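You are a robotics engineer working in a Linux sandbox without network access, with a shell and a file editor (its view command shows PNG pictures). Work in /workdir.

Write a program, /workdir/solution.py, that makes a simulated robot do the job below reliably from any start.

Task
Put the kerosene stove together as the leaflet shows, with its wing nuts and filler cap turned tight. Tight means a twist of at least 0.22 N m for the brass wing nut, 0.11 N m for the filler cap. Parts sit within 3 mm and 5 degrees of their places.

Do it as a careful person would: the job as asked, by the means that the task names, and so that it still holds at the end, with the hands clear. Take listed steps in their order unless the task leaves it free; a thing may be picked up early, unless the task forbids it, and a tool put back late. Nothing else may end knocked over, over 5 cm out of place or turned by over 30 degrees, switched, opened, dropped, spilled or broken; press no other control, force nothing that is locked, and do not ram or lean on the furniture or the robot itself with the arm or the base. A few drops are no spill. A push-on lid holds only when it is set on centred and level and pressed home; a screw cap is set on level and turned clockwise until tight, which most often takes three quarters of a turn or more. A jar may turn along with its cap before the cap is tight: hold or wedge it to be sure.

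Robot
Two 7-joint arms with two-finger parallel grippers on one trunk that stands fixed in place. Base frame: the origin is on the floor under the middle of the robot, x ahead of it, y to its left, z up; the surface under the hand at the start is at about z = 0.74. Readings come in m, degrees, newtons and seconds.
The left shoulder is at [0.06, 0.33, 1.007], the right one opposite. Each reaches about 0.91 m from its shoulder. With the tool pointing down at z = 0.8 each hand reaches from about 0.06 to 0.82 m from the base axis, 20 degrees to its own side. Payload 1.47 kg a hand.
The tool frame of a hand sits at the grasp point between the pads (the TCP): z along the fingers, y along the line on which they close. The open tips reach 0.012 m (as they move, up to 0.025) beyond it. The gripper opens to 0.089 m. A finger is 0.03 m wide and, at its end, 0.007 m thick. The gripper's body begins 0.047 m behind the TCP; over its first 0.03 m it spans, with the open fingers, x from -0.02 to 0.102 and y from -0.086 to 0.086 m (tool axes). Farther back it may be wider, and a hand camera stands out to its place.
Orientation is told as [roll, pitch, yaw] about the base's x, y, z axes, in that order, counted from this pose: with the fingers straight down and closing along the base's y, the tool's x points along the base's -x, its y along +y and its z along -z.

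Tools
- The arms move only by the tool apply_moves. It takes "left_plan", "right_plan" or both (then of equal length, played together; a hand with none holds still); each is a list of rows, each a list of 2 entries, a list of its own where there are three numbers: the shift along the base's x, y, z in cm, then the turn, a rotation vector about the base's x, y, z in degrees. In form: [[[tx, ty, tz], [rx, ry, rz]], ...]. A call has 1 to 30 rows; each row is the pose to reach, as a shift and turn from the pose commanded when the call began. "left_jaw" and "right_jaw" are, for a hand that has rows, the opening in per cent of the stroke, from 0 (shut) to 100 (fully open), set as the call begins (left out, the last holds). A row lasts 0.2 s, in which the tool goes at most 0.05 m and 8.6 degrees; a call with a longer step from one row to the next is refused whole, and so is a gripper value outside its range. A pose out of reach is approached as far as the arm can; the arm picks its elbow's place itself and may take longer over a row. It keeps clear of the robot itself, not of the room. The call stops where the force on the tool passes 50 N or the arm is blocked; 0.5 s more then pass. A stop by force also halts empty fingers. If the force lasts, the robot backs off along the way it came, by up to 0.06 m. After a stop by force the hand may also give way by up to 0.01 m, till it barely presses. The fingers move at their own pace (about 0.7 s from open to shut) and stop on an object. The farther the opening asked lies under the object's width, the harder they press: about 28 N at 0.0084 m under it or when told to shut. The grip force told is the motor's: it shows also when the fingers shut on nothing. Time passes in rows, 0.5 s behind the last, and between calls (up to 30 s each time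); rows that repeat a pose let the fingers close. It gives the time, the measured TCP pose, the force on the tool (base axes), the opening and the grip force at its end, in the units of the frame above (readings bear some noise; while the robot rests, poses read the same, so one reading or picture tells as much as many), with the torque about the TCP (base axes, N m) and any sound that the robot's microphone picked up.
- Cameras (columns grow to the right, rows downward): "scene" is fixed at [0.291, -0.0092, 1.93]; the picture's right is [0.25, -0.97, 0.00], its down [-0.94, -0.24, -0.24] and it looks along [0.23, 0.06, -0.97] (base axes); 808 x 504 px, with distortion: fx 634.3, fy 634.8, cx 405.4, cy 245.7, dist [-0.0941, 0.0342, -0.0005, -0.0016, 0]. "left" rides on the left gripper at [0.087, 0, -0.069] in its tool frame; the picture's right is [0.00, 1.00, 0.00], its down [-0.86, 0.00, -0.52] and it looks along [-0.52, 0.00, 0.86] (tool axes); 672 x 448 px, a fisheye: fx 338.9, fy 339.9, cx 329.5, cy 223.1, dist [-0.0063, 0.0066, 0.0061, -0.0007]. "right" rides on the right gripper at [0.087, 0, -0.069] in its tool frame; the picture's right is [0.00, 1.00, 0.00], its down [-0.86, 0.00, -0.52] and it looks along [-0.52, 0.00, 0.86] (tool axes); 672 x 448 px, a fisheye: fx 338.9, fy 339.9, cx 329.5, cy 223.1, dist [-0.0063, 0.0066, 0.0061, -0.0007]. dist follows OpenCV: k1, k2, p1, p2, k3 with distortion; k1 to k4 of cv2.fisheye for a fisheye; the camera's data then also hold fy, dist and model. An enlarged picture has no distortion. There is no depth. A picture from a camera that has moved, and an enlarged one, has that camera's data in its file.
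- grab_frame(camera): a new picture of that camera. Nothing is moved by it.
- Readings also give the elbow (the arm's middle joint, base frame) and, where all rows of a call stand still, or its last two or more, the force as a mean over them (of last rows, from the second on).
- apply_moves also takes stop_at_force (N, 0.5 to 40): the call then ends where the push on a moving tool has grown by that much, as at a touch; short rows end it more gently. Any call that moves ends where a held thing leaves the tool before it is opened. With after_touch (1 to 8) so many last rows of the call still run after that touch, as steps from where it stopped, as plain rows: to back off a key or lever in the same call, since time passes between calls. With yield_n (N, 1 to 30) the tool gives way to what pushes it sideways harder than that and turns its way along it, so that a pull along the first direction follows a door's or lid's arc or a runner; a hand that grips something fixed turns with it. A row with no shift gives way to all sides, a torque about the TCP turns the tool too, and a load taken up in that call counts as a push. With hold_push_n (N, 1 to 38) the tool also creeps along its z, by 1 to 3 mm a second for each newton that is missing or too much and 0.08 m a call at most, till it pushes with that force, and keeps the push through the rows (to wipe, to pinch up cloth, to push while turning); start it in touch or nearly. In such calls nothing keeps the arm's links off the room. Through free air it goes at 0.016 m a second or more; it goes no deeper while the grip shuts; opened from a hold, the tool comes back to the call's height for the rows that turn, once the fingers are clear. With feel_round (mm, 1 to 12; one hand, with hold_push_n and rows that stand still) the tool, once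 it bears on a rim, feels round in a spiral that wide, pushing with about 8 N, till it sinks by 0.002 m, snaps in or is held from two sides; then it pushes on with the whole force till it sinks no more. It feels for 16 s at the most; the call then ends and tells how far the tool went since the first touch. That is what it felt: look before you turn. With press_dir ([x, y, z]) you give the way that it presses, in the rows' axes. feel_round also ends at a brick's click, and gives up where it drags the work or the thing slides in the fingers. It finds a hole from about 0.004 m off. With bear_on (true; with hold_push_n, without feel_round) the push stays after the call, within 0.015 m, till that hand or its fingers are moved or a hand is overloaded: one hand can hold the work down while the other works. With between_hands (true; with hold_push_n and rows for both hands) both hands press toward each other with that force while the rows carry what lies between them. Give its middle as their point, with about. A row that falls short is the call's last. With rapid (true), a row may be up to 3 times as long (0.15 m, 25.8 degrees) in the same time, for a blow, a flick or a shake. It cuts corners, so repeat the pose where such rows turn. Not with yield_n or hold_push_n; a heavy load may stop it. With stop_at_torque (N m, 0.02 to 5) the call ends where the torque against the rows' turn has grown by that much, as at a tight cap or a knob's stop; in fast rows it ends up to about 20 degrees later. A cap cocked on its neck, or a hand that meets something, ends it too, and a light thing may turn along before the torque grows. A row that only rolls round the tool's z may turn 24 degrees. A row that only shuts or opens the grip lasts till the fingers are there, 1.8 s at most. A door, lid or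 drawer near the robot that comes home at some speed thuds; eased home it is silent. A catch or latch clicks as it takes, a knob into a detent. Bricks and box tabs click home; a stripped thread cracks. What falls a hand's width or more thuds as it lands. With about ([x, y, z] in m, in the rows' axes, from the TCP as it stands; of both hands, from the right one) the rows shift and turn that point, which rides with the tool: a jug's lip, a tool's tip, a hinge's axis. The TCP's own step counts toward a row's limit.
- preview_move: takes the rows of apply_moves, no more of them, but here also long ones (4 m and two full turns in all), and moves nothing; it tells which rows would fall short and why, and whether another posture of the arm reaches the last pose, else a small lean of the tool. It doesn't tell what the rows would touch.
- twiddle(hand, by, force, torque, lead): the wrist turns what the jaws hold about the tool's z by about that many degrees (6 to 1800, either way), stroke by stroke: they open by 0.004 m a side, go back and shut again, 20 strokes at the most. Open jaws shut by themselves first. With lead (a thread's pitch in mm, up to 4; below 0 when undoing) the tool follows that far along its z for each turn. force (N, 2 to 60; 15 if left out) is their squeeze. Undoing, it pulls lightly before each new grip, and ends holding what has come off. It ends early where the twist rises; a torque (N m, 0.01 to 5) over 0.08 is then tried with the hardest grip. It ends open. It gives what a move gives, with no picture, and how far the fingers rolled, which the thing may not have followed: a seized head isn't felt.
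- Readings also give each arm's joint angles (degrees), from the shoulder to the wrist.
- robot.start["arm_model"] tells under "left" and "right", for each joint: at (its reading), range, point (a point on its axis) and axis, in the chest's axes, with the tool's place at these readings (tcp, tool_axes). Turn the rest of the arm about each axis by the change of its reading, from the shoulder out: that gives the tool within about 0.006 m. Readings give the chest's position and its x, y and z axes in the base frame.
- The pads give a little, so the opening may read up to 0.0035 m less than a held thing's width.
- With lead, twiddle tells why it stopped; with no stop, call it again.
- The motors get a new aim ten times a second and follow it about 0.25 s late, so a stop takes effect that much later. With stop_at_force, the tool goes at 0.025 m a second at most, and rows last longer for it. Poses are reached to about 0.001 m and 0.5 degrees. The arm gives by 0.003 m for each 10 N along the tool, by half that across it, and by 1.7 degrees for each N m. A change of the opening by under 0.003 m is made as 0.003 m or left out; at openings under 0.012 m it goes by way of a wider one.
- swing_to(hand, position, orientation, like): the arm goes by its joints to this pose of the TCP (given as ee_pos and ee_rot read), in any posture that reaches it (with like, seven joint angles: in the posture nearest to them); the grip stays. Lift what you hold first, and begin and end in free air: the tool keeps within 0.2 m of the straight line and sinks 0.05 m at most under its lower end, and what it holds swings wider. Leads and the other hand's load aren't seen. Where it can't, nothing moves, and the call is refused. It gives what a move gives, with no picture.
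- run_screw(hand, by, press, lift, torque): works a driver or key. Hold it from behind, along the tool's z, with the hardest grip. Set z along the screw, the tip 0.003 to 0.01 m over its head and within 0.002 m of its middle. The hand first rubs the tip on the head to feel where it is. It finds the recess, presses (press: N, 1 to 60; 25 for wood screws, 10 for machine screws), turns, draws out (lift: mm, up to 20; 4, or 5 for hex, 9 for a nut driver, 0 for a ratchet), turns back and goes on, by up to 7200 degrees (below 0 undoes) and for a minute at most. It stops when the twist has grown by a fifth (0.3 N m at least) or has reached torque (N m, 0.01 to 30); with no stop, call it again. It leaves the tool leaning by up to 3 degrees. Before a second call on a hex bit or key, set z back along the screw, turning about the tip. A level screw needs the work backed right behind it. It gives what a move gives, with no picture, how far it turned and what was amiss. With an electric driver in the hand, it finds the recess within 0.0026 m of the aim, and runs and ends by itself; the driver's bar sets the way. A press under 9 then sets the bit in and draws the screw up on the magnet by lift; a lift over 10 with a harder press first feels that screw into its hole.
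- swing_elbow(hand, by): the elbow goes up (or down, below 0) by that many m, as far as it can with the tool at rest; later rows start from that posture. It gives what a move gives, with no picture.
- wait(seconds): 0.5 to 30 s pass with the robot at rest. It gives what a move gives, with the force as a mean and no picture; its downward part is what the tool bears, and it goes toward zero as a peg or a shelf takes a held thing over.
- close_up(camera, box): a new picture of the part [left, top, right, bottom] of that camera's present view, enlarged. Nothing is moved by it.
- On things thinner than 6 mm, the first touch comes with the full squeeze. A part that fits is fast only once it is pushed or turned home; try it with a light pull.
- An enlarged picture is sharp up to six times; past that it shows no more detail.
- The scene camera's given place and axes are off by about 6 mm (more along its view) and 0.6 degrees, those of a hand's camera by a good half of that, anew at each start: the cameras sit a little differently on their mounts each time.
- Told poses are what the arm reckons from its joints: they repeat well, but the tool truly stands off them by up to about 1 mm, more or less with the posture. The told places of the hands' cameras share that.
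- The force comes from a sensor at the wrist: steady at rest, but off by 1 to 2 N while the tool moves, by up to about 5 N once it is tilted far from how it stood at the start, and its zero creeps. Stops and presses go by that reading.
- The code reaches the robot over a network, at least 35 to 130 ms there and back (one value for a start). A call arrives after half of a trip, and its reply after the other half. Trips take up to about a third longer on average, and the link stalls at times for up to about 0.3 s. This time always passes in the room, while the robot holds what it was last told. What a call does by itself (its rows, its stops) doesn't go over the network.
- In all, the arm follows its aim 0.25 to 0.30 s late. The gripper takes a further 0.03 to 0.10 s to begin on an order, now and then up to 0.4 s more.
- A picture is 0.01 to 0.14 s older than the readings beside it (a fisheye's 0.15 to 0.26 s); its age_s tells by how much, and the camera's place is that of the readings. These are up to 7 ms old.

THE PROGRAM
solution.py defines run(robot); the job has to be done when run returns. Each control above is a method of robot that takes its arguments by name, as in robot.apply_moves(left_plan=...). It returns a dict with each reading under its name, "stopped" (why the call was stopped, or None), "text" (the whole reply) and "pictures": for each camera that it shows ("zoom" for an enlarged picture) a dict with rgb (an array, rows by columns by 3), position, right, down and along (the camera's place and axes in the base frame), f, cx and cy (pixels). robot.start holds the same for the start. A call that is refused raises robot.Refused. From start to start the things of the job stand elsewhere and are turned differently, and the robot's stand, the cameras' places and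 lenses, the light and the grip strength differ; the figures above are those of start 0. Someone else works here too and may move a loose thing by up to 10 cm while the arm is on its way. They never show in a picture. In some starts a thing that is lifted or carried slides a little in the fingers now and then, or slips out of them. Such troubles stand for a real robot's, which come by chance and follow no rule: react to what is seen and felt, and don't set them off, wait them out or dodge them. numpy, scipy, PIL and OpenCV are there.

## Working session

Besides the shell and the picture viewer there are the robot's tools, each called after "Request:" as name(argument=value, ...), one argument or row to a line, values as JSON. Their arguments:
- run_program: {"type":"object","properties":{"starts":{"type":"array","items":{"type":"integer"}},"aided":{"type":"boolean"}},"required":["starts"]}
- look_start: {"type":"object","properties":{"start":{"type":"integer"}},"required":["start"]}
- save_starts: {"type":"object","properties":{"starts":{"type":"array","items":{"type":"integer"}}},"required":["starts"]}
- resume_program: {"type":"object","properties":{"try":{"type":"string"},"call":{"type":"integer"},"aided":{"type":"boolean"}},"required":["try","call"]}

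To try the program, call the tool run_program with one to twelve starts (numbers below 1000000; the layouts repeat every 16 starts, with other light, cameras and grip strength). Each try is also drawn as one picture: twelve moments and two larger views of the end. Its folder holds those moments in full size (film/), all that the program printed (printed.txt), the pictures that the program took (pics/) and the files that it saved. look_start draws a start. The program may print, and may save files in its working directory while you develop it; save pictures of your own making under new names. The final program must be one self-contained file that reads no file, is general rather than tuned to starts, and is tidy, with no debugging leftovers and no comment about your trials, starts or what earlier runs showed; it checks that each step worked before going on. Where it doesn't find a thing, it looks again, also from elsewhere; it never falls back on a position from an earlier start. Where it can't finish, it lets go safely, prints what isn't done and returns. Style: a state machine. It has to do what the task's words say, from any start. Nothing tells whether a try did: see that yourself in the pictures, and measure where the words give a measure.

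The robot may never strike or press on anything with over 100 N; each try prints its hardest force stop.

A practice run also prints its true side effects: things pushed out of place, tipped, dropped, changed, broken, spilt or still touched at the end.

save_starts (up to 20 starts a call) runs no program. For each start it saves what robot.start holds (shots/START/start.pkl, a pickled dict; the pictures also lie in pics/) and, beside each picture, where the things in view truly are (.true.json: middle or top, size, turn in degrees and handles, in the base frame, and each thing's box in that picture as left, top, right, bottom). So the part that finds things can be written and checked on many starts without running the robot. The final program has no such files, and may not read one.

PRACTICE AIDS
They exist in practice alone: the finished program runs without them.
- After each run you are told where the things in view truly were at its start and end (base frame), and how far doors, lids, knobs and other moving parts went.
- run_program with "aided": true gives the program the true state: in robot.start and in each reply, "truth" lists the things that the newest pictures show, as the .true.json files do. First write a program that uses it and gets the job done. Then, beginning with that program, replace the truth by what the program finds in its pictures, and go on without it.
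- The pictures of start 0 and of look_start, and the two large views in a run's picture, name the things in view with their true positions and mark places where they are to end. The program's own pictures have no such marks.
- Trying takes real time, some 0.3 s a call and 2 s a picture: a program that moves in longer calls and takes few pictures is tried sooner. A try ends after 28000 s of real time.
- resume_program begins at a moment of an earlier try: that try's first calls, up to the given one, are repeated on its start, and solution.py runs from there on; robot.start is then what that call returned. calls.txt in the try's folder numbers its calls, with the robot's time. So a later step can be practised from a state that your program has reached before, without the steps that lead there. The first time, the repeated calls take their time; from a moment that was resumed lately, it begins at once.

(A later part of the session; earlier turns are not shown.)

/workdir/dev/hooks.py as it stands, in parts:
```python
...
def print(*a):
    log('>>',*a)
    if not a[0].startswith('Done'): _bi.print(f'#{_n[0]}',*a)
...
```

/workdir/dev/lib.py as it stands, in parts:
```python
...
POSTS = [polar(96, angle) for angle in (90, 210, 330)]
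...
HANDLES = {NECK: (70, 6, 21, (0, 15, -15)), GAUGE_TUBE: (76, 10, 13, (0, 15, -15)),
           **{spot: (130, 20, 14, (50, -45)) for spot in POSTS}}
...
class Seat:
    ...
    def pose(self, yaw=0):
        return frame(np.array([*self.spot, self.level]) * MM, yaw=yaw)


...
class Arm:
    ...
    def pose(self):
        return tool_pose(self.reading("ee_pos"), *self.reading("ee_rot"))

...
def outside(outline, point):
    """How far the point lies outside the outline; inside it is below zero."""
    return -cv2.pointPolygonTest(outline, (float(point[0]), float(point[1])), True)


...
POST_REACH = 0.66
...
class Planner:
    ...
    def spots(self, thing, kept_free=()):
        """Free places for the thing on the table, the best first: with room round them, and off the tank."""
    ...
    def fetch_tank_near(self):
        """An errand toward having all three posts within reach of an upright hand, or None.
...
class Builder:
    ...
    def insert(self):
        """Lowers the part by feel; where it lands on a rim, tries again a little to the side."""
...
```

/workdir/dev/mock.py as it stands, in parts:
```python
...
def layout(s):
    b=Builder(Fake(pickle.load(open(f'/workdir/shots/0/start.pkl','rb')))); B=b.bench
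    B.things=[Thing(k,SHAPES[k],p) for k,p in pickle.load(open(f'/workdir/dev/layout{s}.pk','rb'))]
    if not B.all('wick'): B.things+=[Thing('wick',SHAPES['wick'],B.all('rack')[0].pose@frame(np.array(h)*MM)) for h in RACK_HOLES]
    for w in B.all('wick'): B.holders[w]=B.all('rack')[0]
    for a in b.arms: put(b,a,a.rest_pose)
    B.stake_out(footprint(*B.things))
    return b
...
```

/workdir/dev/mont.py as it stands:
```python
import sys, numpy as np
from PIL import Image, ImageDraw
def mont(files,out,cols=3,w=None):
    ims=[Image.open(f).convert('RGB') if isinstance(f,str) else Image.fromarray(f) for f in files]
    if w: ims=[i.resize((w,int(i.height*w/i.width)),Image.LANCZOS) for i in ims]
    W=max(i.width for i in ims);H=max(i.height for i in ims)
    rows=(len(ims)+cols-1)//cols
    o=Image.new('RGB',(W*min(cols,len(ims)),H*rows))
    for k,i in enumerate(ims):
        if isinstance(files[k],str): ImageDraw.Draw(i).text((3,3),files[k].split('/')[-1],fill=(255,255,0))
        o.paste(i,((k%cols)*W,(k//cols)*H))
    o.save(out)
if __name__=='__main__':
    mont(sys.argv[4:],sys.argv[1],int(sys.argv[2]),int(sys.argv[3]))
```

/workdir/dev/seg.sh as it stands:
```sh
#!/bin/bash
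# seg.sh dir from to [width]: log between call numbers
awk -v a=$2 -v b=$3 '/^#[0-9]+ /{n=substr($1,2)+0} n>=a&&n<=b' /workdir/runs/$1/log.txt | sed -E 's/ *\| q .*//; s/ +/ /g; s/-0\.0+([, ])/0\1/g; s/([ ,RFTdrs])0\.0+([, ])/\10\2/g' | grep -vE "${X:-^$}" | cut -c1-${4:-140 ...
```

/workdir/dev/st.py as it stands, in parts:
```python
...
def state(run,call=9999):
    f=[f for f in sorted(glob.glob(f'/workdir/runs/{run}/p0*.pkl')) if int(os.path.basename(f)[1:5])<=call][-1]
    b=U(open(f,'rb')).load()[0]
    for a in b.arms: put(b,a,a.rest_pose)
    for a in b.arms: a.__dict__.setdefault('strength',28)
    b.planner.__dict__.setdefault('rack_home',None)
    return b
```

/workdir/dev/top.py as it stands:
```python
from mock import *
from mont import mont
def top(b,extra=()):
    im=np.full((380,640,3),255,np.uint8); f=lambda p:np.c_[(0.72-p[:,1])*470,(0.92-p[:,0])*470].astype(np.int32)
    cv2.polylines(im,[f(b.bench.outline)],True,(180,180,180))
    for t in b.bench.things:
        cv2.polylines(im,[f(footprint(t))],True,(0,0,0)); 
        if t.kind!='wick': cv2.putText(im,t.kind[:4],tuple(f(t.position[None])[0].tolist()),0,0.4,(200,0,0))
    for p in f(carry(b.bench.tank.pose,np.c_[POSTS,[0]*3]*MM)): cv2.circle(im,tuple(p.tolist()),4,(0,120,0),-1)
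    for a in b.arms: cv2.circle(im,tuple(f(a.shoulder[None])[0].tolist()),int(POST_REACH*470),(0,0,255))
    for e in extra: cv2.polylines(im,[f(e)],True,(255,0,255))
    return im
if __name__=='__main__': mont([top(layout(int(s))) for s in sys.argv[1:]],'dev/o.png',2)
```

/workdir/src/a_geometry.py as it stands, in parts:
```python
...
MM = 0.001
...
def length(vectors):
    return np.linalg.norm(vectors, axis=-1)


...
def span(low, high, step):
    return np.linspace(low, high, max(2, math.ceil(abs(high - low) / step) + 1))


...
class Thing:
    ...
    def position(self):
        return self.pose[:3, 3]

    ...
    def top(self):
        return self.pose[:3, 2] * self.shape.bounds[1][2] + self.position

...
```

View /tmp/m.jpg

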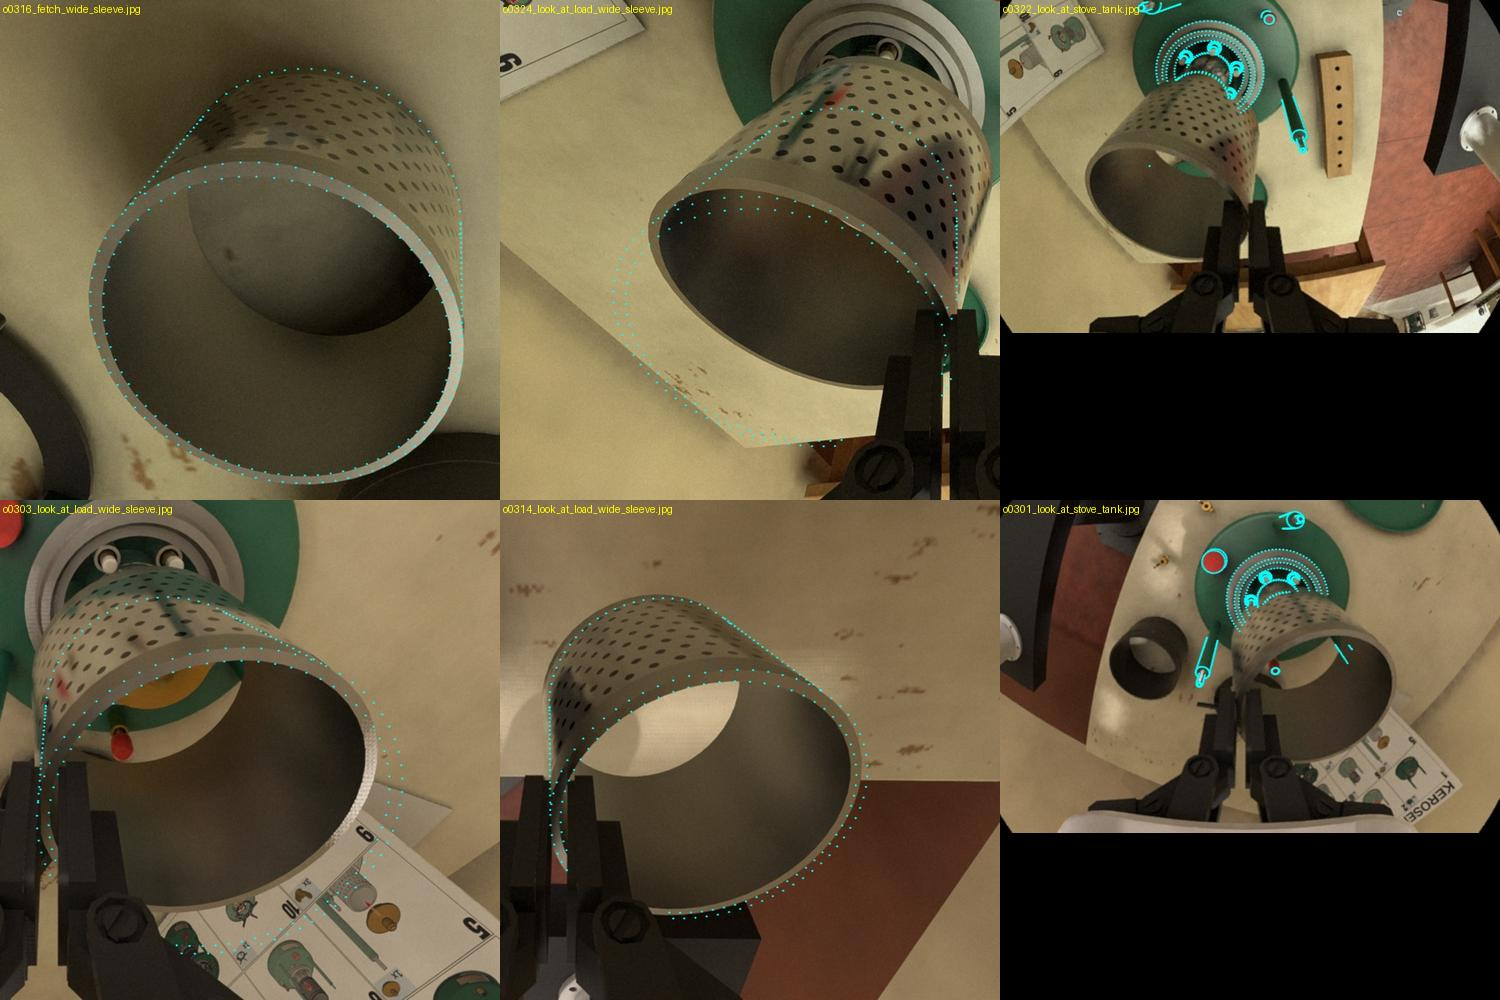

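```bash
cd /workdir/dev && cat rv.py | head -50; grep -nE 'errand|>>' ../runs/045_start83/log.txt | cut -c1-150 | head -12; echo; grep -nE 'errand|>>' ../runs/045_start87/log.txt | cut -c1-150 | grep -v wick | head -40
```

```text
# views of a run, by call number, rebuilt from its log and pics
import sys, json, glob, re, os, pickle
sys.path.insert(0,'/workdir/dev')
from lib import *
from PIL import Image
from mont import mont
np.set_printoptions(precision=2,suppress=True,linewidth=170)
def desc(p): return f"[{(p[:3,3]*1000).round(1)} | {Rotation.from_matrix(p[:3,:3]).as_euler('xyz',degrees=True).round(1)}]"
def pose_of(t):
    a,b=t.split('|'); return frame(np.array(a.split(','),float)/1000,*np.array(b.split(','),float))
class Run:
    def __init__(s,name):
        s.d=d='/workdir/runs/'+name; s.log=open(d+'/log.txt').read().splitlines()
        calls=[int(l.split()[0]) for l in open(d+'/calls.txt') if l.split()[-1] in('grab_frame','close_up')]
        files=[f[:-4] for f in sorted(glob.glob(d+('/kept' if os.path.isdir(d+'/kept') else '/pics')+'/*.png'),key=lambda f:int(os.path.basename(f).split('_')[0])) if not os.path.basename(f).startswith('000_')]
        s.files=dict(zip(calls,files)); s.calls=calls; s.moves=[]; s.mounts={}; side=None
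        for l in s.log:
            m=re.match(r'#(\d+) t\d+ ([lr])\S* .*?P(\S+) R(\S+) .* w([\d.]+)/',l)
            if m: side=m[2]; s.moves.append((int(m[1]),side,tool_pose(np.array(m[3].split(','),float)/1000,*np.array(m[4].split(','),float)),float(m[5])/1000))
            m=re.match(r'\s*mount \[(.*?)\] \[(.*?)\]',l)
            if m: s.mounts[side]=pose_of(m[2]); s.tank=pose_of(m[1])
        s.white={}
        if len(calls)>=10:
            for k,cs in (('l',calls[:5]),('r',calls[5:10])): s.white[k]=table_colour([s.view(c) for c in cs])
    def view(s,n):
        f=s.files[n]; j=json.load(open(f+'.json')); j['rgb']=np.array(Image.open(f+'.png').convert('RGB')); j.setdefault('f',j.get('fx'))
        _,side,pose,w=[m for m in s.moves if m[0]<n][-1]
        return View(j,Thing('hand',hand_shape(w),pose),s.mounts.get(side,np.eye(4)),s.white.get(side))
    def survey(s): return [s.view(c) for c in s.calls[:10]]
def draw(v,things,others=(),scale=1):
    im=cv2.resize(v.rgb,None,fx=scale,fy=scale,interpolation=cv2.INTER_CUBIC)
    for t in things:
        e=v.visible_edges(t,[o for o in others if o is not t])
        for u in v.project(carry(t.pose,e[:,:3])): cv2.circle(im,tuple((((u+0.5)*scale-0.5)*16).round().astype(int).tolist()),18,(0,255,255),-1,cv2.LINE_AA,4)
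    return im
50:  errand wick left seat 2.8 -0,10,-80 -> 0,10,-165 cpu 1
77:>> Done: wick.
79:  errand wick left seat 3.2 0,20,100 -> 0,20,150 cpu 1
107:>> Done: wick.
109:  errand wick left seat 3.6 -0,10,-80 -> 0,10,165 cpu 1
136:>> Done: wick.
138:  errand wick left seat 1.8 -0,10,-80 -> 0,10,165 cpu 1
165:>> Done: wick.
167:  errand wick left seat 1.4 -0,10,-80 -> 0,10,135 cpu 1
235:>> Done: wick.
237:  errand wick left seat 1.8 -0,10,-80 -> 0,10,150 cpu 1
265:>> Done: wick.

49:  errand nut right RELAY [420.4,254.1,740.0 | 0.0,0.0,-120.0] 1.4 -0,10,-40 -> 0,10,-120 cpu 2
64:>> Setback: the nut didn't come up with the hand.
83:  errand nut left RELAY [420.4,254.1,740.0 | 0.0,0.0,30.0] 4.2 -0,-0,1 -> 0,-0,120 cpu 2
95:>> Setback: the fingers didn't close on the nut as they should.
100:  errand nut right RELAY [420.4,254.1,740.0 | 0.0,0.0,-30.0] 4.2 0,10,-179 -> 0,10,-120 cpu 3
110:>> The nut stands elsewhere now.
113:  errand nut right RELAY [420.4,254.1,740.0 | 0.0,0.0,-90.0] 3.2 -0,0,-6 -> 0,-0,-0 cpu 1
138:  errand nut right RELAY [432.7,-92.3,740.0 | 0.0,0.0,150.0] 3.6 0,-10,141 -> 0,-10,-30 cpu 3
161:  errand tank left RELAY [589.2,49.7,739.9 | -0.0,0.0,-90.2] 1.5 0,-0,150 -> 0,-0,150 cpu 1
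179:  errand tank left RELAY [560.2,50.9,739.9 | -0.0,0.0,-88.3] 1.4 0,0,32 -> 0,0,32 cpu 1
284:  errand chimney left RELAY [506.1,-191.2,740.0 | 0.0,0.0,30.0] 0.0 -0,-0,15 -> 0,0,45 cpu 1
310:  errand cap right RELAY [787.8,-55.2,740.0 | 0.0,0.0,-60.0] 9.0 -0,20,-90 -> 0,20,-150 cpu 2
337:  errand tank left RELAY [552.1,41.5,739.8 | 0.0,-0.0,-91.7] 0.4 -0,0,148 -> -0,0,148 cpu 1
449:  errand dipstick left seat 14.1 0,45,133 -> 0,-38,61 cpu 1
476:>> Done: dipstick.
478:  errand cap right seat 7.5 0,20,-165 -> 0,20,166 cpu 0
573:>> Done: cap.
575:  errand narrow sleeve right seat 2.9 -0,10,165 -> 0,10,136 cpu 0
601:>> Done: narrow sleeve.
603:  errand spreader right seat 0.7 0,-0,45 -> -0,0,91 cpu 0
630:>> Done: spreader.
632:  errand wide sleeve right seat 1.4 0,0,105 -> 0,0,136 cpu 0
660:>> Done: wide sleeve.
662:  errand chimney left seat 1.5 0,-0,-150 -> 0,0,-164 cpu 1
692:>> Done: chimney.
694:  errand nut left RELAY [457.1,-178.9,740.0 | 0.0,0.0,30.0] 0.0 0,-0,150 -> 0,-0,30 cpu 1
715:  errand plate left RELAY [626.2,352.8,756.1 | 5.4,5.5,43.2] 1.5 0,-0,88 -> 8,-0,88 cpu 1
733:  errand plate left seat 0.9 -24,-3,-117 -> -17,-0,-129 cpu 0
741:>> Setback: the plate isn't where it was.
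772:>> Looking again for the plate.
790:>> Looking again for the plate.
808:>> Looking again for the plate.
826:>> Looking again for the plate.
844:>> Looking again for the plate.
862:>> Looking again for the plate.
880:>> Looking again for the plate.
900:>> Not done: plate, nut, nut, nut, pan ring.
```

```bash
cd /workdir/dev && X='^==' ./seg.sh 045_start87 464 484 190; ls ../runs/045_start87 | grep -E 'o04[6-9]' | tr '\n' ' '
```

```text
#464 t935 l5 force=4 P458.2,-179.0,767.3 R-0.2,0.2,29.8 F-0.6,0.6,2.8 T0.10,0.04,-0.04 w14.3/27
#465 t936 l1 force=4 P458.2,-179.0,767.3 R-0.2,0.2,29.8 F-0.8,1.1,3.7 T0.10,0.09,-0.03 w14.3/27
#466 t938 l1 jaw=25.3 P458.2,-179.0,767.2 R-0.2,0.2,29.8 F0.1,-0.2,0.3 T0.04,0.03,-0.04 w23.1/0
#467 t939 l5 P457.8,-178.9,824.3 R-0.2,0.2,29.8 F0,-0.3,0.3 T0.06,0.02,-0.03 w23.1/0
 errand plate left RELAY [626.2,352.8,756.1 | 5.4,5.5,43.2] 1.5 0,-0,88 -> 8,-0,88 cpu 1
#468 t946 l24 jaw=20.2 P577.7,354.7,863.6 R0,0.1,88.1 F0.3,-0.1,0.2 T0.01,0.05,-0.05 w17.9/0
 fit review plate M(0.69,323) d0.2,-1.1,0 r0,0,-0.6 s0.2
 fit review rack M(0.82,162) d1.3,-1.7,0 r0,0,0 s-0.1
 find_near fetch plate M(0.74,369) d0.4,-1.6,0 r0,0,0.1 s0.0
#471 t948 l1 P579.0,352.9,863.9 R0,0.1,88.6 F-0.1,0,0.2 T0,0.01,-0.03 w17.9/0
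#472 t953 l20 force=4 P578.7,352.6,768.3 R0,0.1,88.6 F0.2,-0.3,0.3 T0.04,0.04,-0.03 w17.9/0
#473 t954 l1 jaw=0 P578.7,352.3,768.5 R-0.3,0.1,88.4 F-0.4,-0.8,0.4 T0.03,-0.12,-0.12 w4.7/26
#474 t960 l26 force=25 P514.3,357.3,804.1 R7.1,-0.3,89.2 F0.5,1.0,1.0 T-0.12,-0.22,-0.27 w3.6/25
#475 t961 l1 jaw=20.2 P511.9,355.5,800.9 R7.4,-0.2,88.5 F0.1,-0.4,0 T0.06,0.03,-0.05 w17.9/0
#476 t963 l6 P512.2,355.8,896.0 R7.4,-0.1,88.5 F0.1,-0.4,0.1 T0.05,0.04,-0.04 w17.9/0
 find_near slide plate M(0.29,134) d-1.3,0.7,0 r3.0,-0.5,23.3 s-0.0
 fit slide plate M(0.24,119) d-3.7,1.5,0 r0,0.0,3.3 s-0.4
 search slide plate 0 []
 errand plate left seat 0.9 -24,-3,-117 -> -17,-0,-129 cpu 0
#478 t970 l22 jaw=89.9 P553.9,396.1,877.9 R-23.9,-3.4,-116.9 F0.4,-0.5,0 T0.07,0.06,-0.06 w79.6/0
 fit review plate M(0.17,53) d-0.9,-0.1,0 r0,0,0.1 s-0.0
 search review plate 0 []
 fit review rack M(0.09,16) d-1.5,-6.2,0 r0,0,-1.2 s0.0
 search review rack 0 [(0.24, '[365.2,262.2,740.0 | 0,0.0,42.9]'), (0.12, '[402.7,297.0,740.0 | 0,0,42.9]')]
 find_near fetch plate M(0.30,126) d-5.3,-1.0,0 r1.0,0,7.0 s-0.1
>> Setback: the plate isn't where it was.
#481 t973 l1 jaw=100 P553.8,396.1,878.0 R-23.9,-3.4,-117.0 F0.6,-0.3,0.1 T0.04,0.09,-0.05 w88.9/0
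#482 t975 l5 P554.1,396.0,937.8 R-23.9,-3.4,-117.0 F0.1,-0.4,0 T0.05,0.04,-0.06 w88.9/0
#483 t980 l23 jaw=100 P625.2,334.1,958.7 R-0.1,15.1,79.8 F0,0.0,0.4 T0.01,0.01,-0.04 w88.9/0
o0462_look_at_load_nut.jpg o0470_fetch_plate.jpg o0477_slide_plate.jpg o0479_review_plate.jpg o0479_review_rack.jpg o0480_fetch_plate.jpg o0493_confirm_plate.jpg 
```

```bash
cd /workdir/dev && python mont.py /tmp/m.jpg 2 700 ../runs/045_start87/o0470_fetch_plate.jpg ../runs/045_start87/o0477_slide_plate.jpg ../runs/045_start87/o0479_review_plate.jpg $(ls ../runs/045_start87/film/* | sed -n 8p); ls ../runs/045_start87/film/
```

```text
00_0s.png
01_35s.png
02_83s.png
03_151s.png
04_227s.png
05_323s.png
06_459s.png
07_630s.png
08_865s.png
09_1011s.png
10_1180s.png
11_1319s.png
```

View /tmp/m.jpg

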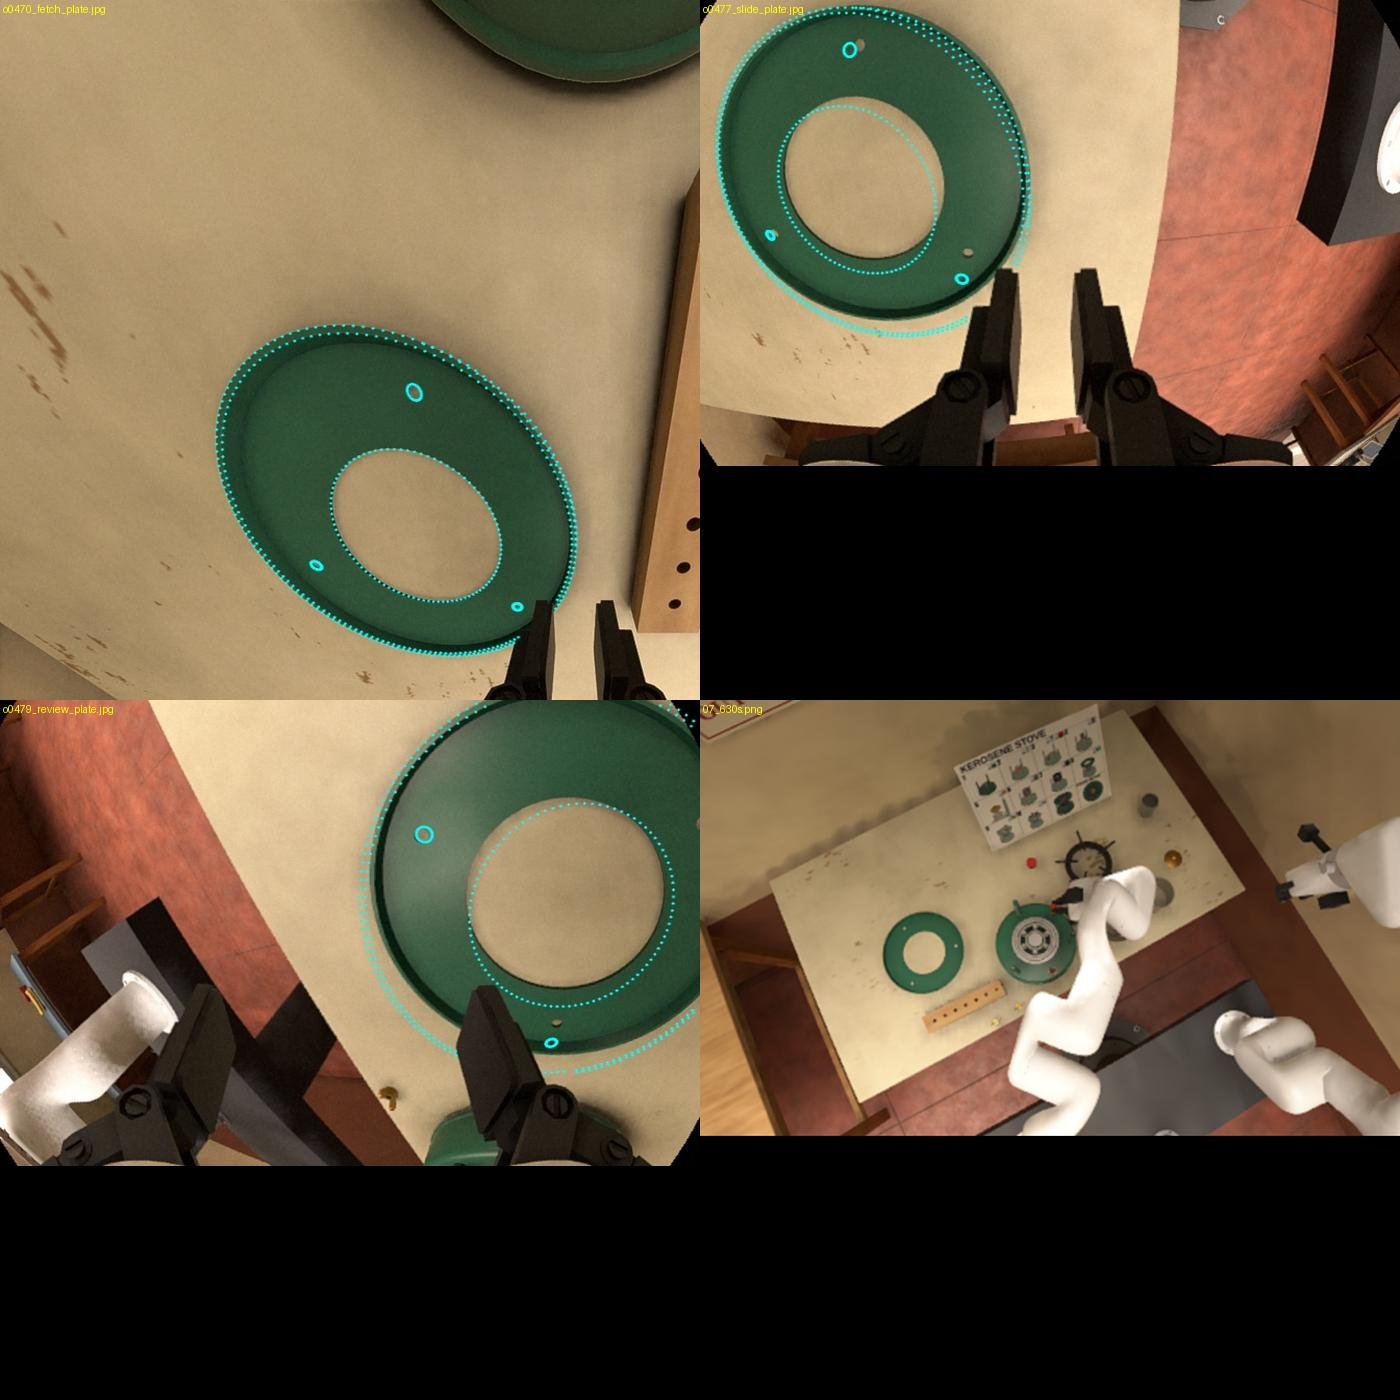

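```bash
cd /workdir && grep -l SOUND runs/*/log.txt | head -3; grep -h SOUND runs/045*/log.txt | cut -c1-200 | head; grep -hE '^#[0-9]+ t[0-9]+ [lr][0-9]+ force=25' runs/045*/log.txt runs/042*/log.txt | sed 's/| q.*//' | cut -c1-150; cat runs/045_start87/printed.txt | head -5; sed -n 470,478p runs/045_start87/calls.txt; ls runs/045_start87 | grep -vE '^(o|p)0'
```

```text
#367 t705 l28 force=25 P384.0,500.5,801.4 R7.5,0.0,90.9 F-1.0,-0.3,1.6 T0.03,-0.14,-0.01 w3.2/25  
#393 t1178 l3 force=25 P519.0,146.0,878.5 R0.5,-45.2,-90.3 F6.7,-9.0,-0.1 T-0.21,-0.11,0.17 w13.9/27  
#420 t1243 l24 force=25 P448.8,363.5,801.8 R7.3,-0.1,84.7 F-1.2,-0.5,2.3 T-0.03,-0.11,-0.06 w3.3/25  
#61 t151 l9 force=25 P524.1,216.8,829.2 R0.6,0.7,-152.3 F8.6,-2.8,-0.1 T0.09,-0.13,-0.11 w22.4/24  
#174 t345 l3 force=25 P569.8,296.3,878.1 R-0.5,-45.0,43.5 F3.9,-7.0,-0.2 T0.03,-0.03,-0.11 w13.6/25  
#456 t882 l26 force=25 P423.1,572.0,801.9 R-7.3,0.0,-86.2 F-0.2,0.6,3.3 T0.05,-0.07,-0.04 w2.8/22  
#351 t656 l28 force=25 P385.4,410.7,802.3 R7.7,-0.3,89.5 F-0.1,-1.0,2.1 T-0.22,-0.08,-0.03 w2.8/25  
#364 t685 l30 force=25 P425.6,455.0,813.4 R10.6,0.1,86.5 F0.5,-1.5,-0.8 T0.17,-0.07,-0.08 w4.4/27  
#365 t688 l11 force=25 P382.6,455.3,802.3 R7.2,0.2,86.6 F1.5,-1.3,1.0 T0.10,-0.09,-0.04 w4.4/26  
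#373 t750 l30 force=25 P333.3,311.6,813.9 R-10.8,-0.1,-89.5 F-0.4,0.3,-0.2 T-0.08,-0.13,0.01 w3.0/19  
#374 t752 l7 force=25 P310.5,312.0,802.1 R-7.2,-0.1,-89.5 F0.0,-0.2,2.9 T-0.05,-0.08,0.02 w2.7/18  
#59 t142 l7 force=25 P630.5,190.6,828.4 R0.4,-0.5,-122.5 F2.5,-9.3,0.5 T-0.24,-0.10,0.08 w22.5/28  
#71 t174 l5 force=25 P527.2,142.4,878.0 R-0.6,-44.8,62.1 F9.0,-1.9,1.4 T-0.32,0.10,-0.08 w14.1/28  
#377 t751 l30 force=25 P368.9,318.9,814.1 R10.8,0.0,91.7 F-0.6,-0.1,-1.0 T0.05,-0.26,-0.01 w5.6/27  
#378 t752 l5 force=25 P355.6,315.4,802.3 R7.5,0.1,91.5 F-1.8,0.1,2.9 T0.08,-0.23,-0.03 w5.6/27  
#171 t340 l8 force=25 P381.2,394.4,773.8 R0.1,-0.2,-82.0 F-0.3,0.3,0.0 T0.09,0.04,0.01 w50.0/28  
#397 t756 l19 force=25 P428.7,250.8,799.7 R6.5,-3.8,127.8 F0.0,-0.2,1.0 T0.05,-0.17,-0.10 w4.4/26  
#170 t339 l7 force=25 P406.1,361.0,774.2 R0.0,0.4,-84.7 F-0.2,0.1,-0.4 T-0.14,-0.07,-0.04 w49.9/28  
#503 t1004 l30 force=25 P444.4,432.2,814.0 R10.5,0.2,95.2 F0.0,-0.3,-0.3 T0.03,-0.22,-0.01 w5.6/27  
#504 t1006 l9 force=25 P411.8,430.1,803.3 R7.2,0.2,95.1 F0.3,-2.1,4.0 T0.03,-0.18,0.05 w5.3/26  
#127 t309 l7 force=25 P501.4,51.4,829.6 R-0.3,0.6,149.9 F9.6,0.8,0.1 T0.08,-0.18,-0.10 w22.9/29  
#137 t333 l8 force=25 P472.9,50.4,829.7 R-0.4,-0.6,32.0 F8.0,0.6,0.2 T0.10,-0.16,0.04 w22.4/28  
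#230 t514 l5 force=25 P464.2,48.0,828.3 R-0.3,0.2,148.6 F7.8,3.2,0.0 T-0.07,-0.05,-0.10 w22.4/27  
#474 t960 l26 force=25 P514.3,357.3,804.1 R7.1,-0.3,89.2 F0.5,1.0,1.0 T-0.12,-0.22,-0.27 w3.6/25  
#357 t688 l23 force=25 P385.6,501.0,801.9 R-6.7,-0.1,-92.7 F-0.1,-0.4,-1.5 T0.08,-0.22,-0.03 w4.6/26  
#411 t803 l30 force=25 P338.4,312.2,812.7 R10.5,0.4,90.6 F1.0,0.0,-0.4 T0.05,-0.09,-0.02 w3.1/25  
#412 t805 l8 force=25 P310.8,312.9,801.7 R7.0,0.5,90.5 F1.2,-0.2,1.9 T0.01,-0.05,0.03 w2.9/25  
#56 t132 l11 force=25 P620.4,211.5,828.0 R0.4,-0.3,-122.4 F2.2,-9.4,0.4 T-0.11,0.06,0.11 w22.8/25  
#357 t642 l30 force=25 P495.2,376.1,813.2 R10.9,-0.1,98.8 F1.0,-0.7,-1.1 T0.10,-0.04,-0.02 w5.1/24  
#358 t644 l11 force=25 P452.7,370.3,802.3 R7.5,-0.2,99.2 F0.4,-0.3,2.8 T0.07,-0.05,0.03 w4.8/24  
#101 t247 l9 force=25 P594.9,152.4,829.2 R0.1,0.3,-149.6 F9.5,0.2,0.1 T0.10,-0.14,0.08 w22.5/28  
#113 t275 l10 force=25 P559.7,156.9,829.8 R-0.1,0.6,147.2 F9.6,0.5,0.1 T-0.05,0.02,-0.14 w22.5/28  
#242 t491 l11 force=25 P518.7,162.6,830.8 R0.3,0.5,-149.9 F9.2,-2.3,-0.1 T-0.01,-0.08,-0.12 w22.5/28  
#403 t802 l29 force=25 P588.9,477.7,801.7 R7.1,0.0,100.9 F2.1,0.5,1.5 T0.06,-0.03,-0.07 w2.7/25  
#365 t712 l30 force=25 P368.7,317.4,814.2 R10.5,0.0,91.3 F-0.2,-0.5,-1.0 T0.17,-0.26,0.04 w5.6/28  
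#366 t714 l5 force=25 P355.5,313.6,802.0 R7.2,-0.1,91.8 F-1.6,-0.7,2.1 T0.15,-0.22,0.00 w5.6/27  
#168 t339 l8 force=25 P382.9,394.6,773.9 R0.0,-0.2,-81.8 F0.5,-0.5,0.0 T-0.06,0.16,-0.01 w50.0/25  
#367 t704 l19 force=25 P429.7,251.7,800.5 R5.9,-3.7,128.2 F0.3,-1.9,2.5 T0.22,0.05,-0.12 w4.4/23  
#162 t301 l7 force=25 P404.4,362.2,774.3 R-0.1,0.3,95.3 F0.0,1.0,0.0 T0.18,-0.07,0.00 w49.9/28  
#386 t740 l30 force=25 P442.8,431.8,814.4 R10.5,0.6,94.8 F0.3,0.8,-0.5 T-0.07,-0.25,0.00 w5.3/28  
#387 t742 l9 force=25 P409.9,429.7,803.5 R7.3,0.3,94.3 F-0.3,0.3,4.6 T-0.06,-0.10,0.00 w5.3/27  
#95 t234 l12 force=25 P477.3,51.8,829.2 R-0.4,-0.6,30.2 F8.6,0.0,0.2 T-0.03,-0.14,0.00 w22.4/28  
#123 t287 l5 force=25 P469.6,58.5,829.3 R0.0,0.9,145.9 F6.8,-0.1,0.0 T-0.01,-0.15,0.02 w22.7/27  
#200 t404 l8 force=25 P407.3,299.8,773.9 R0.1,-0.1,98.4 F0.3,-0.1,0.2 T0.16,0.03,0.09 w49.9/28  
#371 t700 l30 force=25 P412.0,346.0,805.1 R8.7,-0.2,98.9 F0.5,-0.4,-0.7 T0.11,-0.08,0.04 w3.1/25  
#372 t701 l1 force=25 P410.4,346.2,800.3 R7.6,-0.1,98.8 F0.4,-0.8,-0.8 T0.20,-0.08,-0.03 w3.1/25  
#375 t717 l30 force=25 P463.5,467.8,814.7 R10.5,0.1,94.5 F0.6,0.0,-1.0 T0.07,0.00,0.01 w2.8/25  
#376 t720 l10 force=25 P424.6,463.5,802.3 R7.4,0.1,94.4 F0.4,-0.5,0.1 T0.09,-0.07,-0.04 w2.8/26  
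#99 t227 l11 force=25 P572.5,159.6,829.9 R0.6,0.6,-148.7 F9.6,-0.8,0.4 T0.05,-0.20,-0.02 w22.4/20  
#109 t248 l8 force=25 P553.4,168.6,829.9 R-0.4,1.0,148.0 F10.0,0.9,0.4 T0.09,-0.25,-0.01 w22.8/19  
#119 t266 l10 force=25 P514.6,166.9,830.1 R-0.4,0.6,149.7 F8.1,0.8,0.2 T0.17,-0.27,-0.05 w22.4/20  
#231 t445 l8 force=25 P590.5,447.5,773.7 R0.2,0.2,86.5 F-1.8,-0.4,1.1 T0.11,-0.02,-0.01 w50.2/20  
#60 Setback: the nut didn't come up with the hand.
#82 Setback: the fingers didn't close on the nut as they should.
#89 The nut stands elsewhere now.
#480 Setback: the plate isn't where it was.
#517 Looking again for the plate.
470 946.7 s close_up
471 947.9 s apply_moves
472 952.6 s apply_moves
473 953.9 s apply_moves
474 960.0 s apply_moves
475 961.1 s apply_moves
476 963.0 s apply_moves
477 963.1 s grab_frame
478 970.2 s apply_moves
calls.txt
film
film.png
kept
log.txt
pics
printed.txt
solution.py
```

```bash
cd /workdir/dev && cat st.py; sed -n 1,200p mock.py | cut -c1-220; ls ../runs/045_start83 | grep ^p0 | head -3
```

```text
# planner state of a run, offline
import sys,glob,pickle,os
from mock import *
import lib
from top import top,mont
class U(pickle.Unpickler):
    def persistent_load(s,p): return getattr(lib,p[1]) if p[0]=='c' else SHAPES[p[1]] if p[0]=='s' else (LEAFLET+[ON_THE_TABLE])[p[1]] if p[0]=='l' else None
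def state(run,call=9999):
    f=[f for f in sorted(glob.glob(f'/workdir/runs/{run}/p0*.pkl')) if int(os.path.basename(f)[1:5])<=call][-1]
    b=U(open(f,'rb')).load()[0]
    for a in b.arms: put(b,a,a.rest_pose)
    for a in b.arms: a.__dict__.setdefault('strength',28)
    b.planner.__dict__.setdefault('rack_home',None)
    return b
# offline planning bench: ideal arms
import sys, pickle, json, time, os
sys.path.insert(0,'/workdir/dev')
from lib import *
np.set_printoptions(precision=3,suppress=True,linewidth=170)
class Fake:
    class Refused(Exception): pass
    def __init__(s,start): s.start=start
def put(b,a,pose,w=None):
    a.aim=pose; b.link.readings[a.side+'_ee_pos']=pose[:3,3]; b.link.readings[a.side+'_ee_rot']=tool_angles(pose)
    if w is not None: b.link.readings[a.side+'_width']=w
def layout(s):
    b=Builder(Fake(pickle.load(open(f'/workdir/shots/0/start.pkl','rb')))); B=b.bench
    B.things=[Thing(k,SHAPES[k],p) for k,p in pickle.load(open(f'/workdir/dev/layout{s}.pk','rb'))]
    if not B.all('wick'): B.things+=[Thing('wick',SHAPES['wick'],B.all('rack')[0].pose@frame(np.array(h)*MM)) for h in RACK_HOLES]
    for w in B.all('wick'): B.holders[w]=B.all('rack')[0]
    for a in b.arms: put(b,a,a.rest_pose)
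    B.stake_out(footprint(*B.things))
    return b
def route(B,a,goal,w): return B.route(a,np.array([a.aim,goal]),lambda p:B.clearance(p,w,B.obstacles(a),a.load))
def play(b,name):
    B=b.bench; out=[]; cpu=0; n=0
    while b.seats and n<40:
        seat=b.seats[0]; t0=time.time(); n+=1
        try: e=b.planner.fetch_tank_near() or b.planner.next_errand(seat)
        except Trouble as t:
            out.append(f'FAIL {t}'); b.seats.pop(0)
            if 'tank' in str(t): break
            [B.forget(x) for x in B.loose(seat.kind)[:1]]; continue
        a,th=e.arm,e.thing; t1=time.time()-t0
        for o in b.arms:
            if o is not a: put(b,o,o.rest_pose)
        h=shifted(th.pose@e.grip.pose,z=e.grip.lift); r1=route(B,a,h,e.grip.opening); put(b,a,h,e.grip.width)
        a.load=Load(th,inverse(e.grip.pose),e.grip); h2=shifted(e.goal@e.grip.pose,z=e.seat.hover*MM); r2=route(B,a,h2,e.grip.width) if not e.grip.draws else 1; a.load=None
        put(b,a,h2,e.grip.release); d=length(e.goal[:2,3]-th.position[:2]); B.put(th,e.goal); B.holders.pop(th,None)
        tilt=180-lean(h)
        o=f"{th.kind[:4]}:{a.side[0]}{e.effort:.1f}"+(f"/{tilt:.0f}°" if tilt>2 else '')+(f">{180-lean(h2):.0f}°" if abs(180-lean(h2)-tilt)>2 else '')+('' if r1 is not None and r2 is not None else ' NOROUTE')+(f' cpu{t1:
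        if e.seat is ON_THE_TABLE: o=f'[{o} by {d*1000:.0f}]'
        else:
            B.holders[th]=B.tank; b.seats.pop(0)
            if seat.thread:
                try: a,hi,lo=b.planner.turning_room(th,th.position+(0,0,(seat.thread.slack+seat.thread.tips+2)*MM+0.024),seat.thread); o+=f'({a.side[0]}{hi-lo:.0f})'
                except Trouble as t: o+=' FAIL turn'
        out.append(o)
    print(name,' '.join(out),flush=True)
if __name__=='__main__':
    for s in map(int,sys.argv[1:]): play(layout(s),s)
p0052.pkl
p0069.pkl
p0086.pkl
```

```bash
cd /workdir/dev && cat top.py | head -30; cat > /tmp/t1.py <<'EOF'
import sys; sys.path.insert(0,'/workdir/dev')
from st import *
for s in range(76,88):
    b=state(f'045_start{s}',int(sorted(glob.glob(f'/workdir/runs/045_start{s}/p0*.pkl'))[0][-8:-4]))
    pickle.dump([(t.kind,t.pose) for t in b.bench.things],open(f'/workdir/dev/layout{s}.pk','wb'))
b=layout(83); P=b.planner
for t in b.bench.things:
    if t.kind!='wick': print(t.kind,t.position.round(3))
e0,r0=P.errand,P.relay
def relay(t,*a,**k):
    r=r0(t,*a,**k); print('relay',t.kind,t.position.round(3),bool(r),'pickable',bool(e0(t)),len(P.spots(t,k.get('kept_free',())))); return r
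P.relay=relay
print(P.fetch_tank_near())
EOF
python /tmp/t1.py
```

```text
from mock import *
from mont import mont
def top(b,extra=()):
    im=np.full((380,640,3),255,np.uint8); f=lambda p:np.c_[(0.72-p[:,1])*470,(0.92-p[:,0])*470].astype(np.int32)
    cv2.polylines(im,[f(b.bench.outline)],True,(180,180,180))
    for t in b.bench.things:
        cv2.polylines(im,[f(footprint(t))],True,(0,0,0)); 
        if t.kind!='wick': cv2.putText(im,t.kind[:4],tuple(f(t.position[None])[0].tolist()),0,0.4,(200,0,0))
    for p in f(carry(b.bench.tank.pose,np.c_[POSTS,[0]*3]*MM)): cv2.circle(im,tuple(p.tolist()),4,(0,120,0),-1)
    for a in b.arms: cv2.circle(im,tuple(f(a.shoulder[None])[0].tolist()),int(POST_REACH*470),(0,0,255))
    for e in extra: cv2.polylines(im,[f(e)],True,(255,0,255))
    return im
if __name__=='__main__': mont([top(layout(int(s))) for s in sys.argv[1:]],'dev/o.png',2)
tank [0.725 0.149 0.74 ]
plate [0.787 0.519 0.74 ]
pan ring [ 0.814 -0.107  0.74 ]
chimney [ 0.608 -0.067  0.74 ]
wide sleeve [ 0.615 -0.223  0.74 ]
narrow sleeve [ 0.627 -0.341  0.74 ]
spreader [ 0.779 -0.343  0.74 ]
rack [0.587 0.429 0.74 ]
cap [0.561 0.079 0.74 ]
dipstick [0.71  0.315 0.742]
nut [0.841 0.328 0.74 ]
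nut [0.569 0.126 0.74 ]
nut [0.558 0.277 0.74 ]
None
```

```bash
cd /workdir/dev && cat > /tmp/t1.py <<'EOF'
import sys; sys.path.insert(0,'/workdir/dev')
from st import *
ims=[]
for s in (83,67,87,82):
    b=layout(s); self=b.planner
    tank = self.bench.tank
    middle = tank.position[:2]
    posts, stubs = (np.array(list(spots)) @ tank.pose[:2, :2].T * MM for spots in (POSTS, HANDLES))
    def farthest(shift):
        return np.min([length(middle + posts + shift - arm.shoulder[:2]) for arm in self.arms], 0).max()
    o=sorted((round(outside(self.bench.outline, middle + shift),3),tuple(shift.round(2).tolist())) for shift in np.array(list(itertools.product(span(-0.2, 0.04, 0.01), span(-0.16, 0.16, 0.01)))) if POST_REACH - 0.03 < farthest(shift) < POST_REACH)
    print(s,farthest(0),o[:5])
    ims.append(top(b))
mont(ims,'dev/o.png',2)
EOF
python /tmp/t1.py; python mont.py /tmp/m.jpg 2 700 ../runs/045_start83/film/00_0s.png ../runs/045_start83/kept/000_scene.png o.png
```

```text
83 0.7821785344639682 [(-0.072, (-0.11, 0.09)), (-0.072, (-0.11, 0.1)), (-0.072, (-0.11, 0.11)), (-0.072, (-0.11, 0.12)), (-0.072, (-0.11, 0.13))]
67 0.7808584236469832 [(-0.072, (-0.11, 0.15)), (-0.072, (-0.11, 0.16)), (-0.071, (-0.11, 0.07)), (-0.071, (-0.11, 0.08)), (-0.071, (-0.11, 0.09))]
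87 0.717394089698108 [(-0.2, (-0.02, 0.13)), (-0.2, (-0.02, 0.14)), (-0.2, (-0.02, 0.15)), (-0.2, (-0.02, 0.16)), (-0.19, (-0.03, 0.09))]
82 0.695032570317227 [(-0.217, (-0.07, -0.01)), (-0.215, (-0.07, -0.02)), (-0.214, (-0.07, -0.03)), (-0.213, (-0.07, -0.04)), (-0.211, (-0.07, -0.05))]Traceback (most recent call last):
  File "/tmp/t1.py", line 14, in <module>
    mont(ims,'dev/o.png',2)
    ~~~~^^^^^^^^^^^^^^^^^^^
  File "/workdir/dev/mont.py", line 12, in mont
    o.save(out)
    ~~~~~~^^^^^
    fp = builtins.open(filename, "w+b")
FileNotFoundError: [Errno 2] No such file or directory: 'dev/o.png'
```

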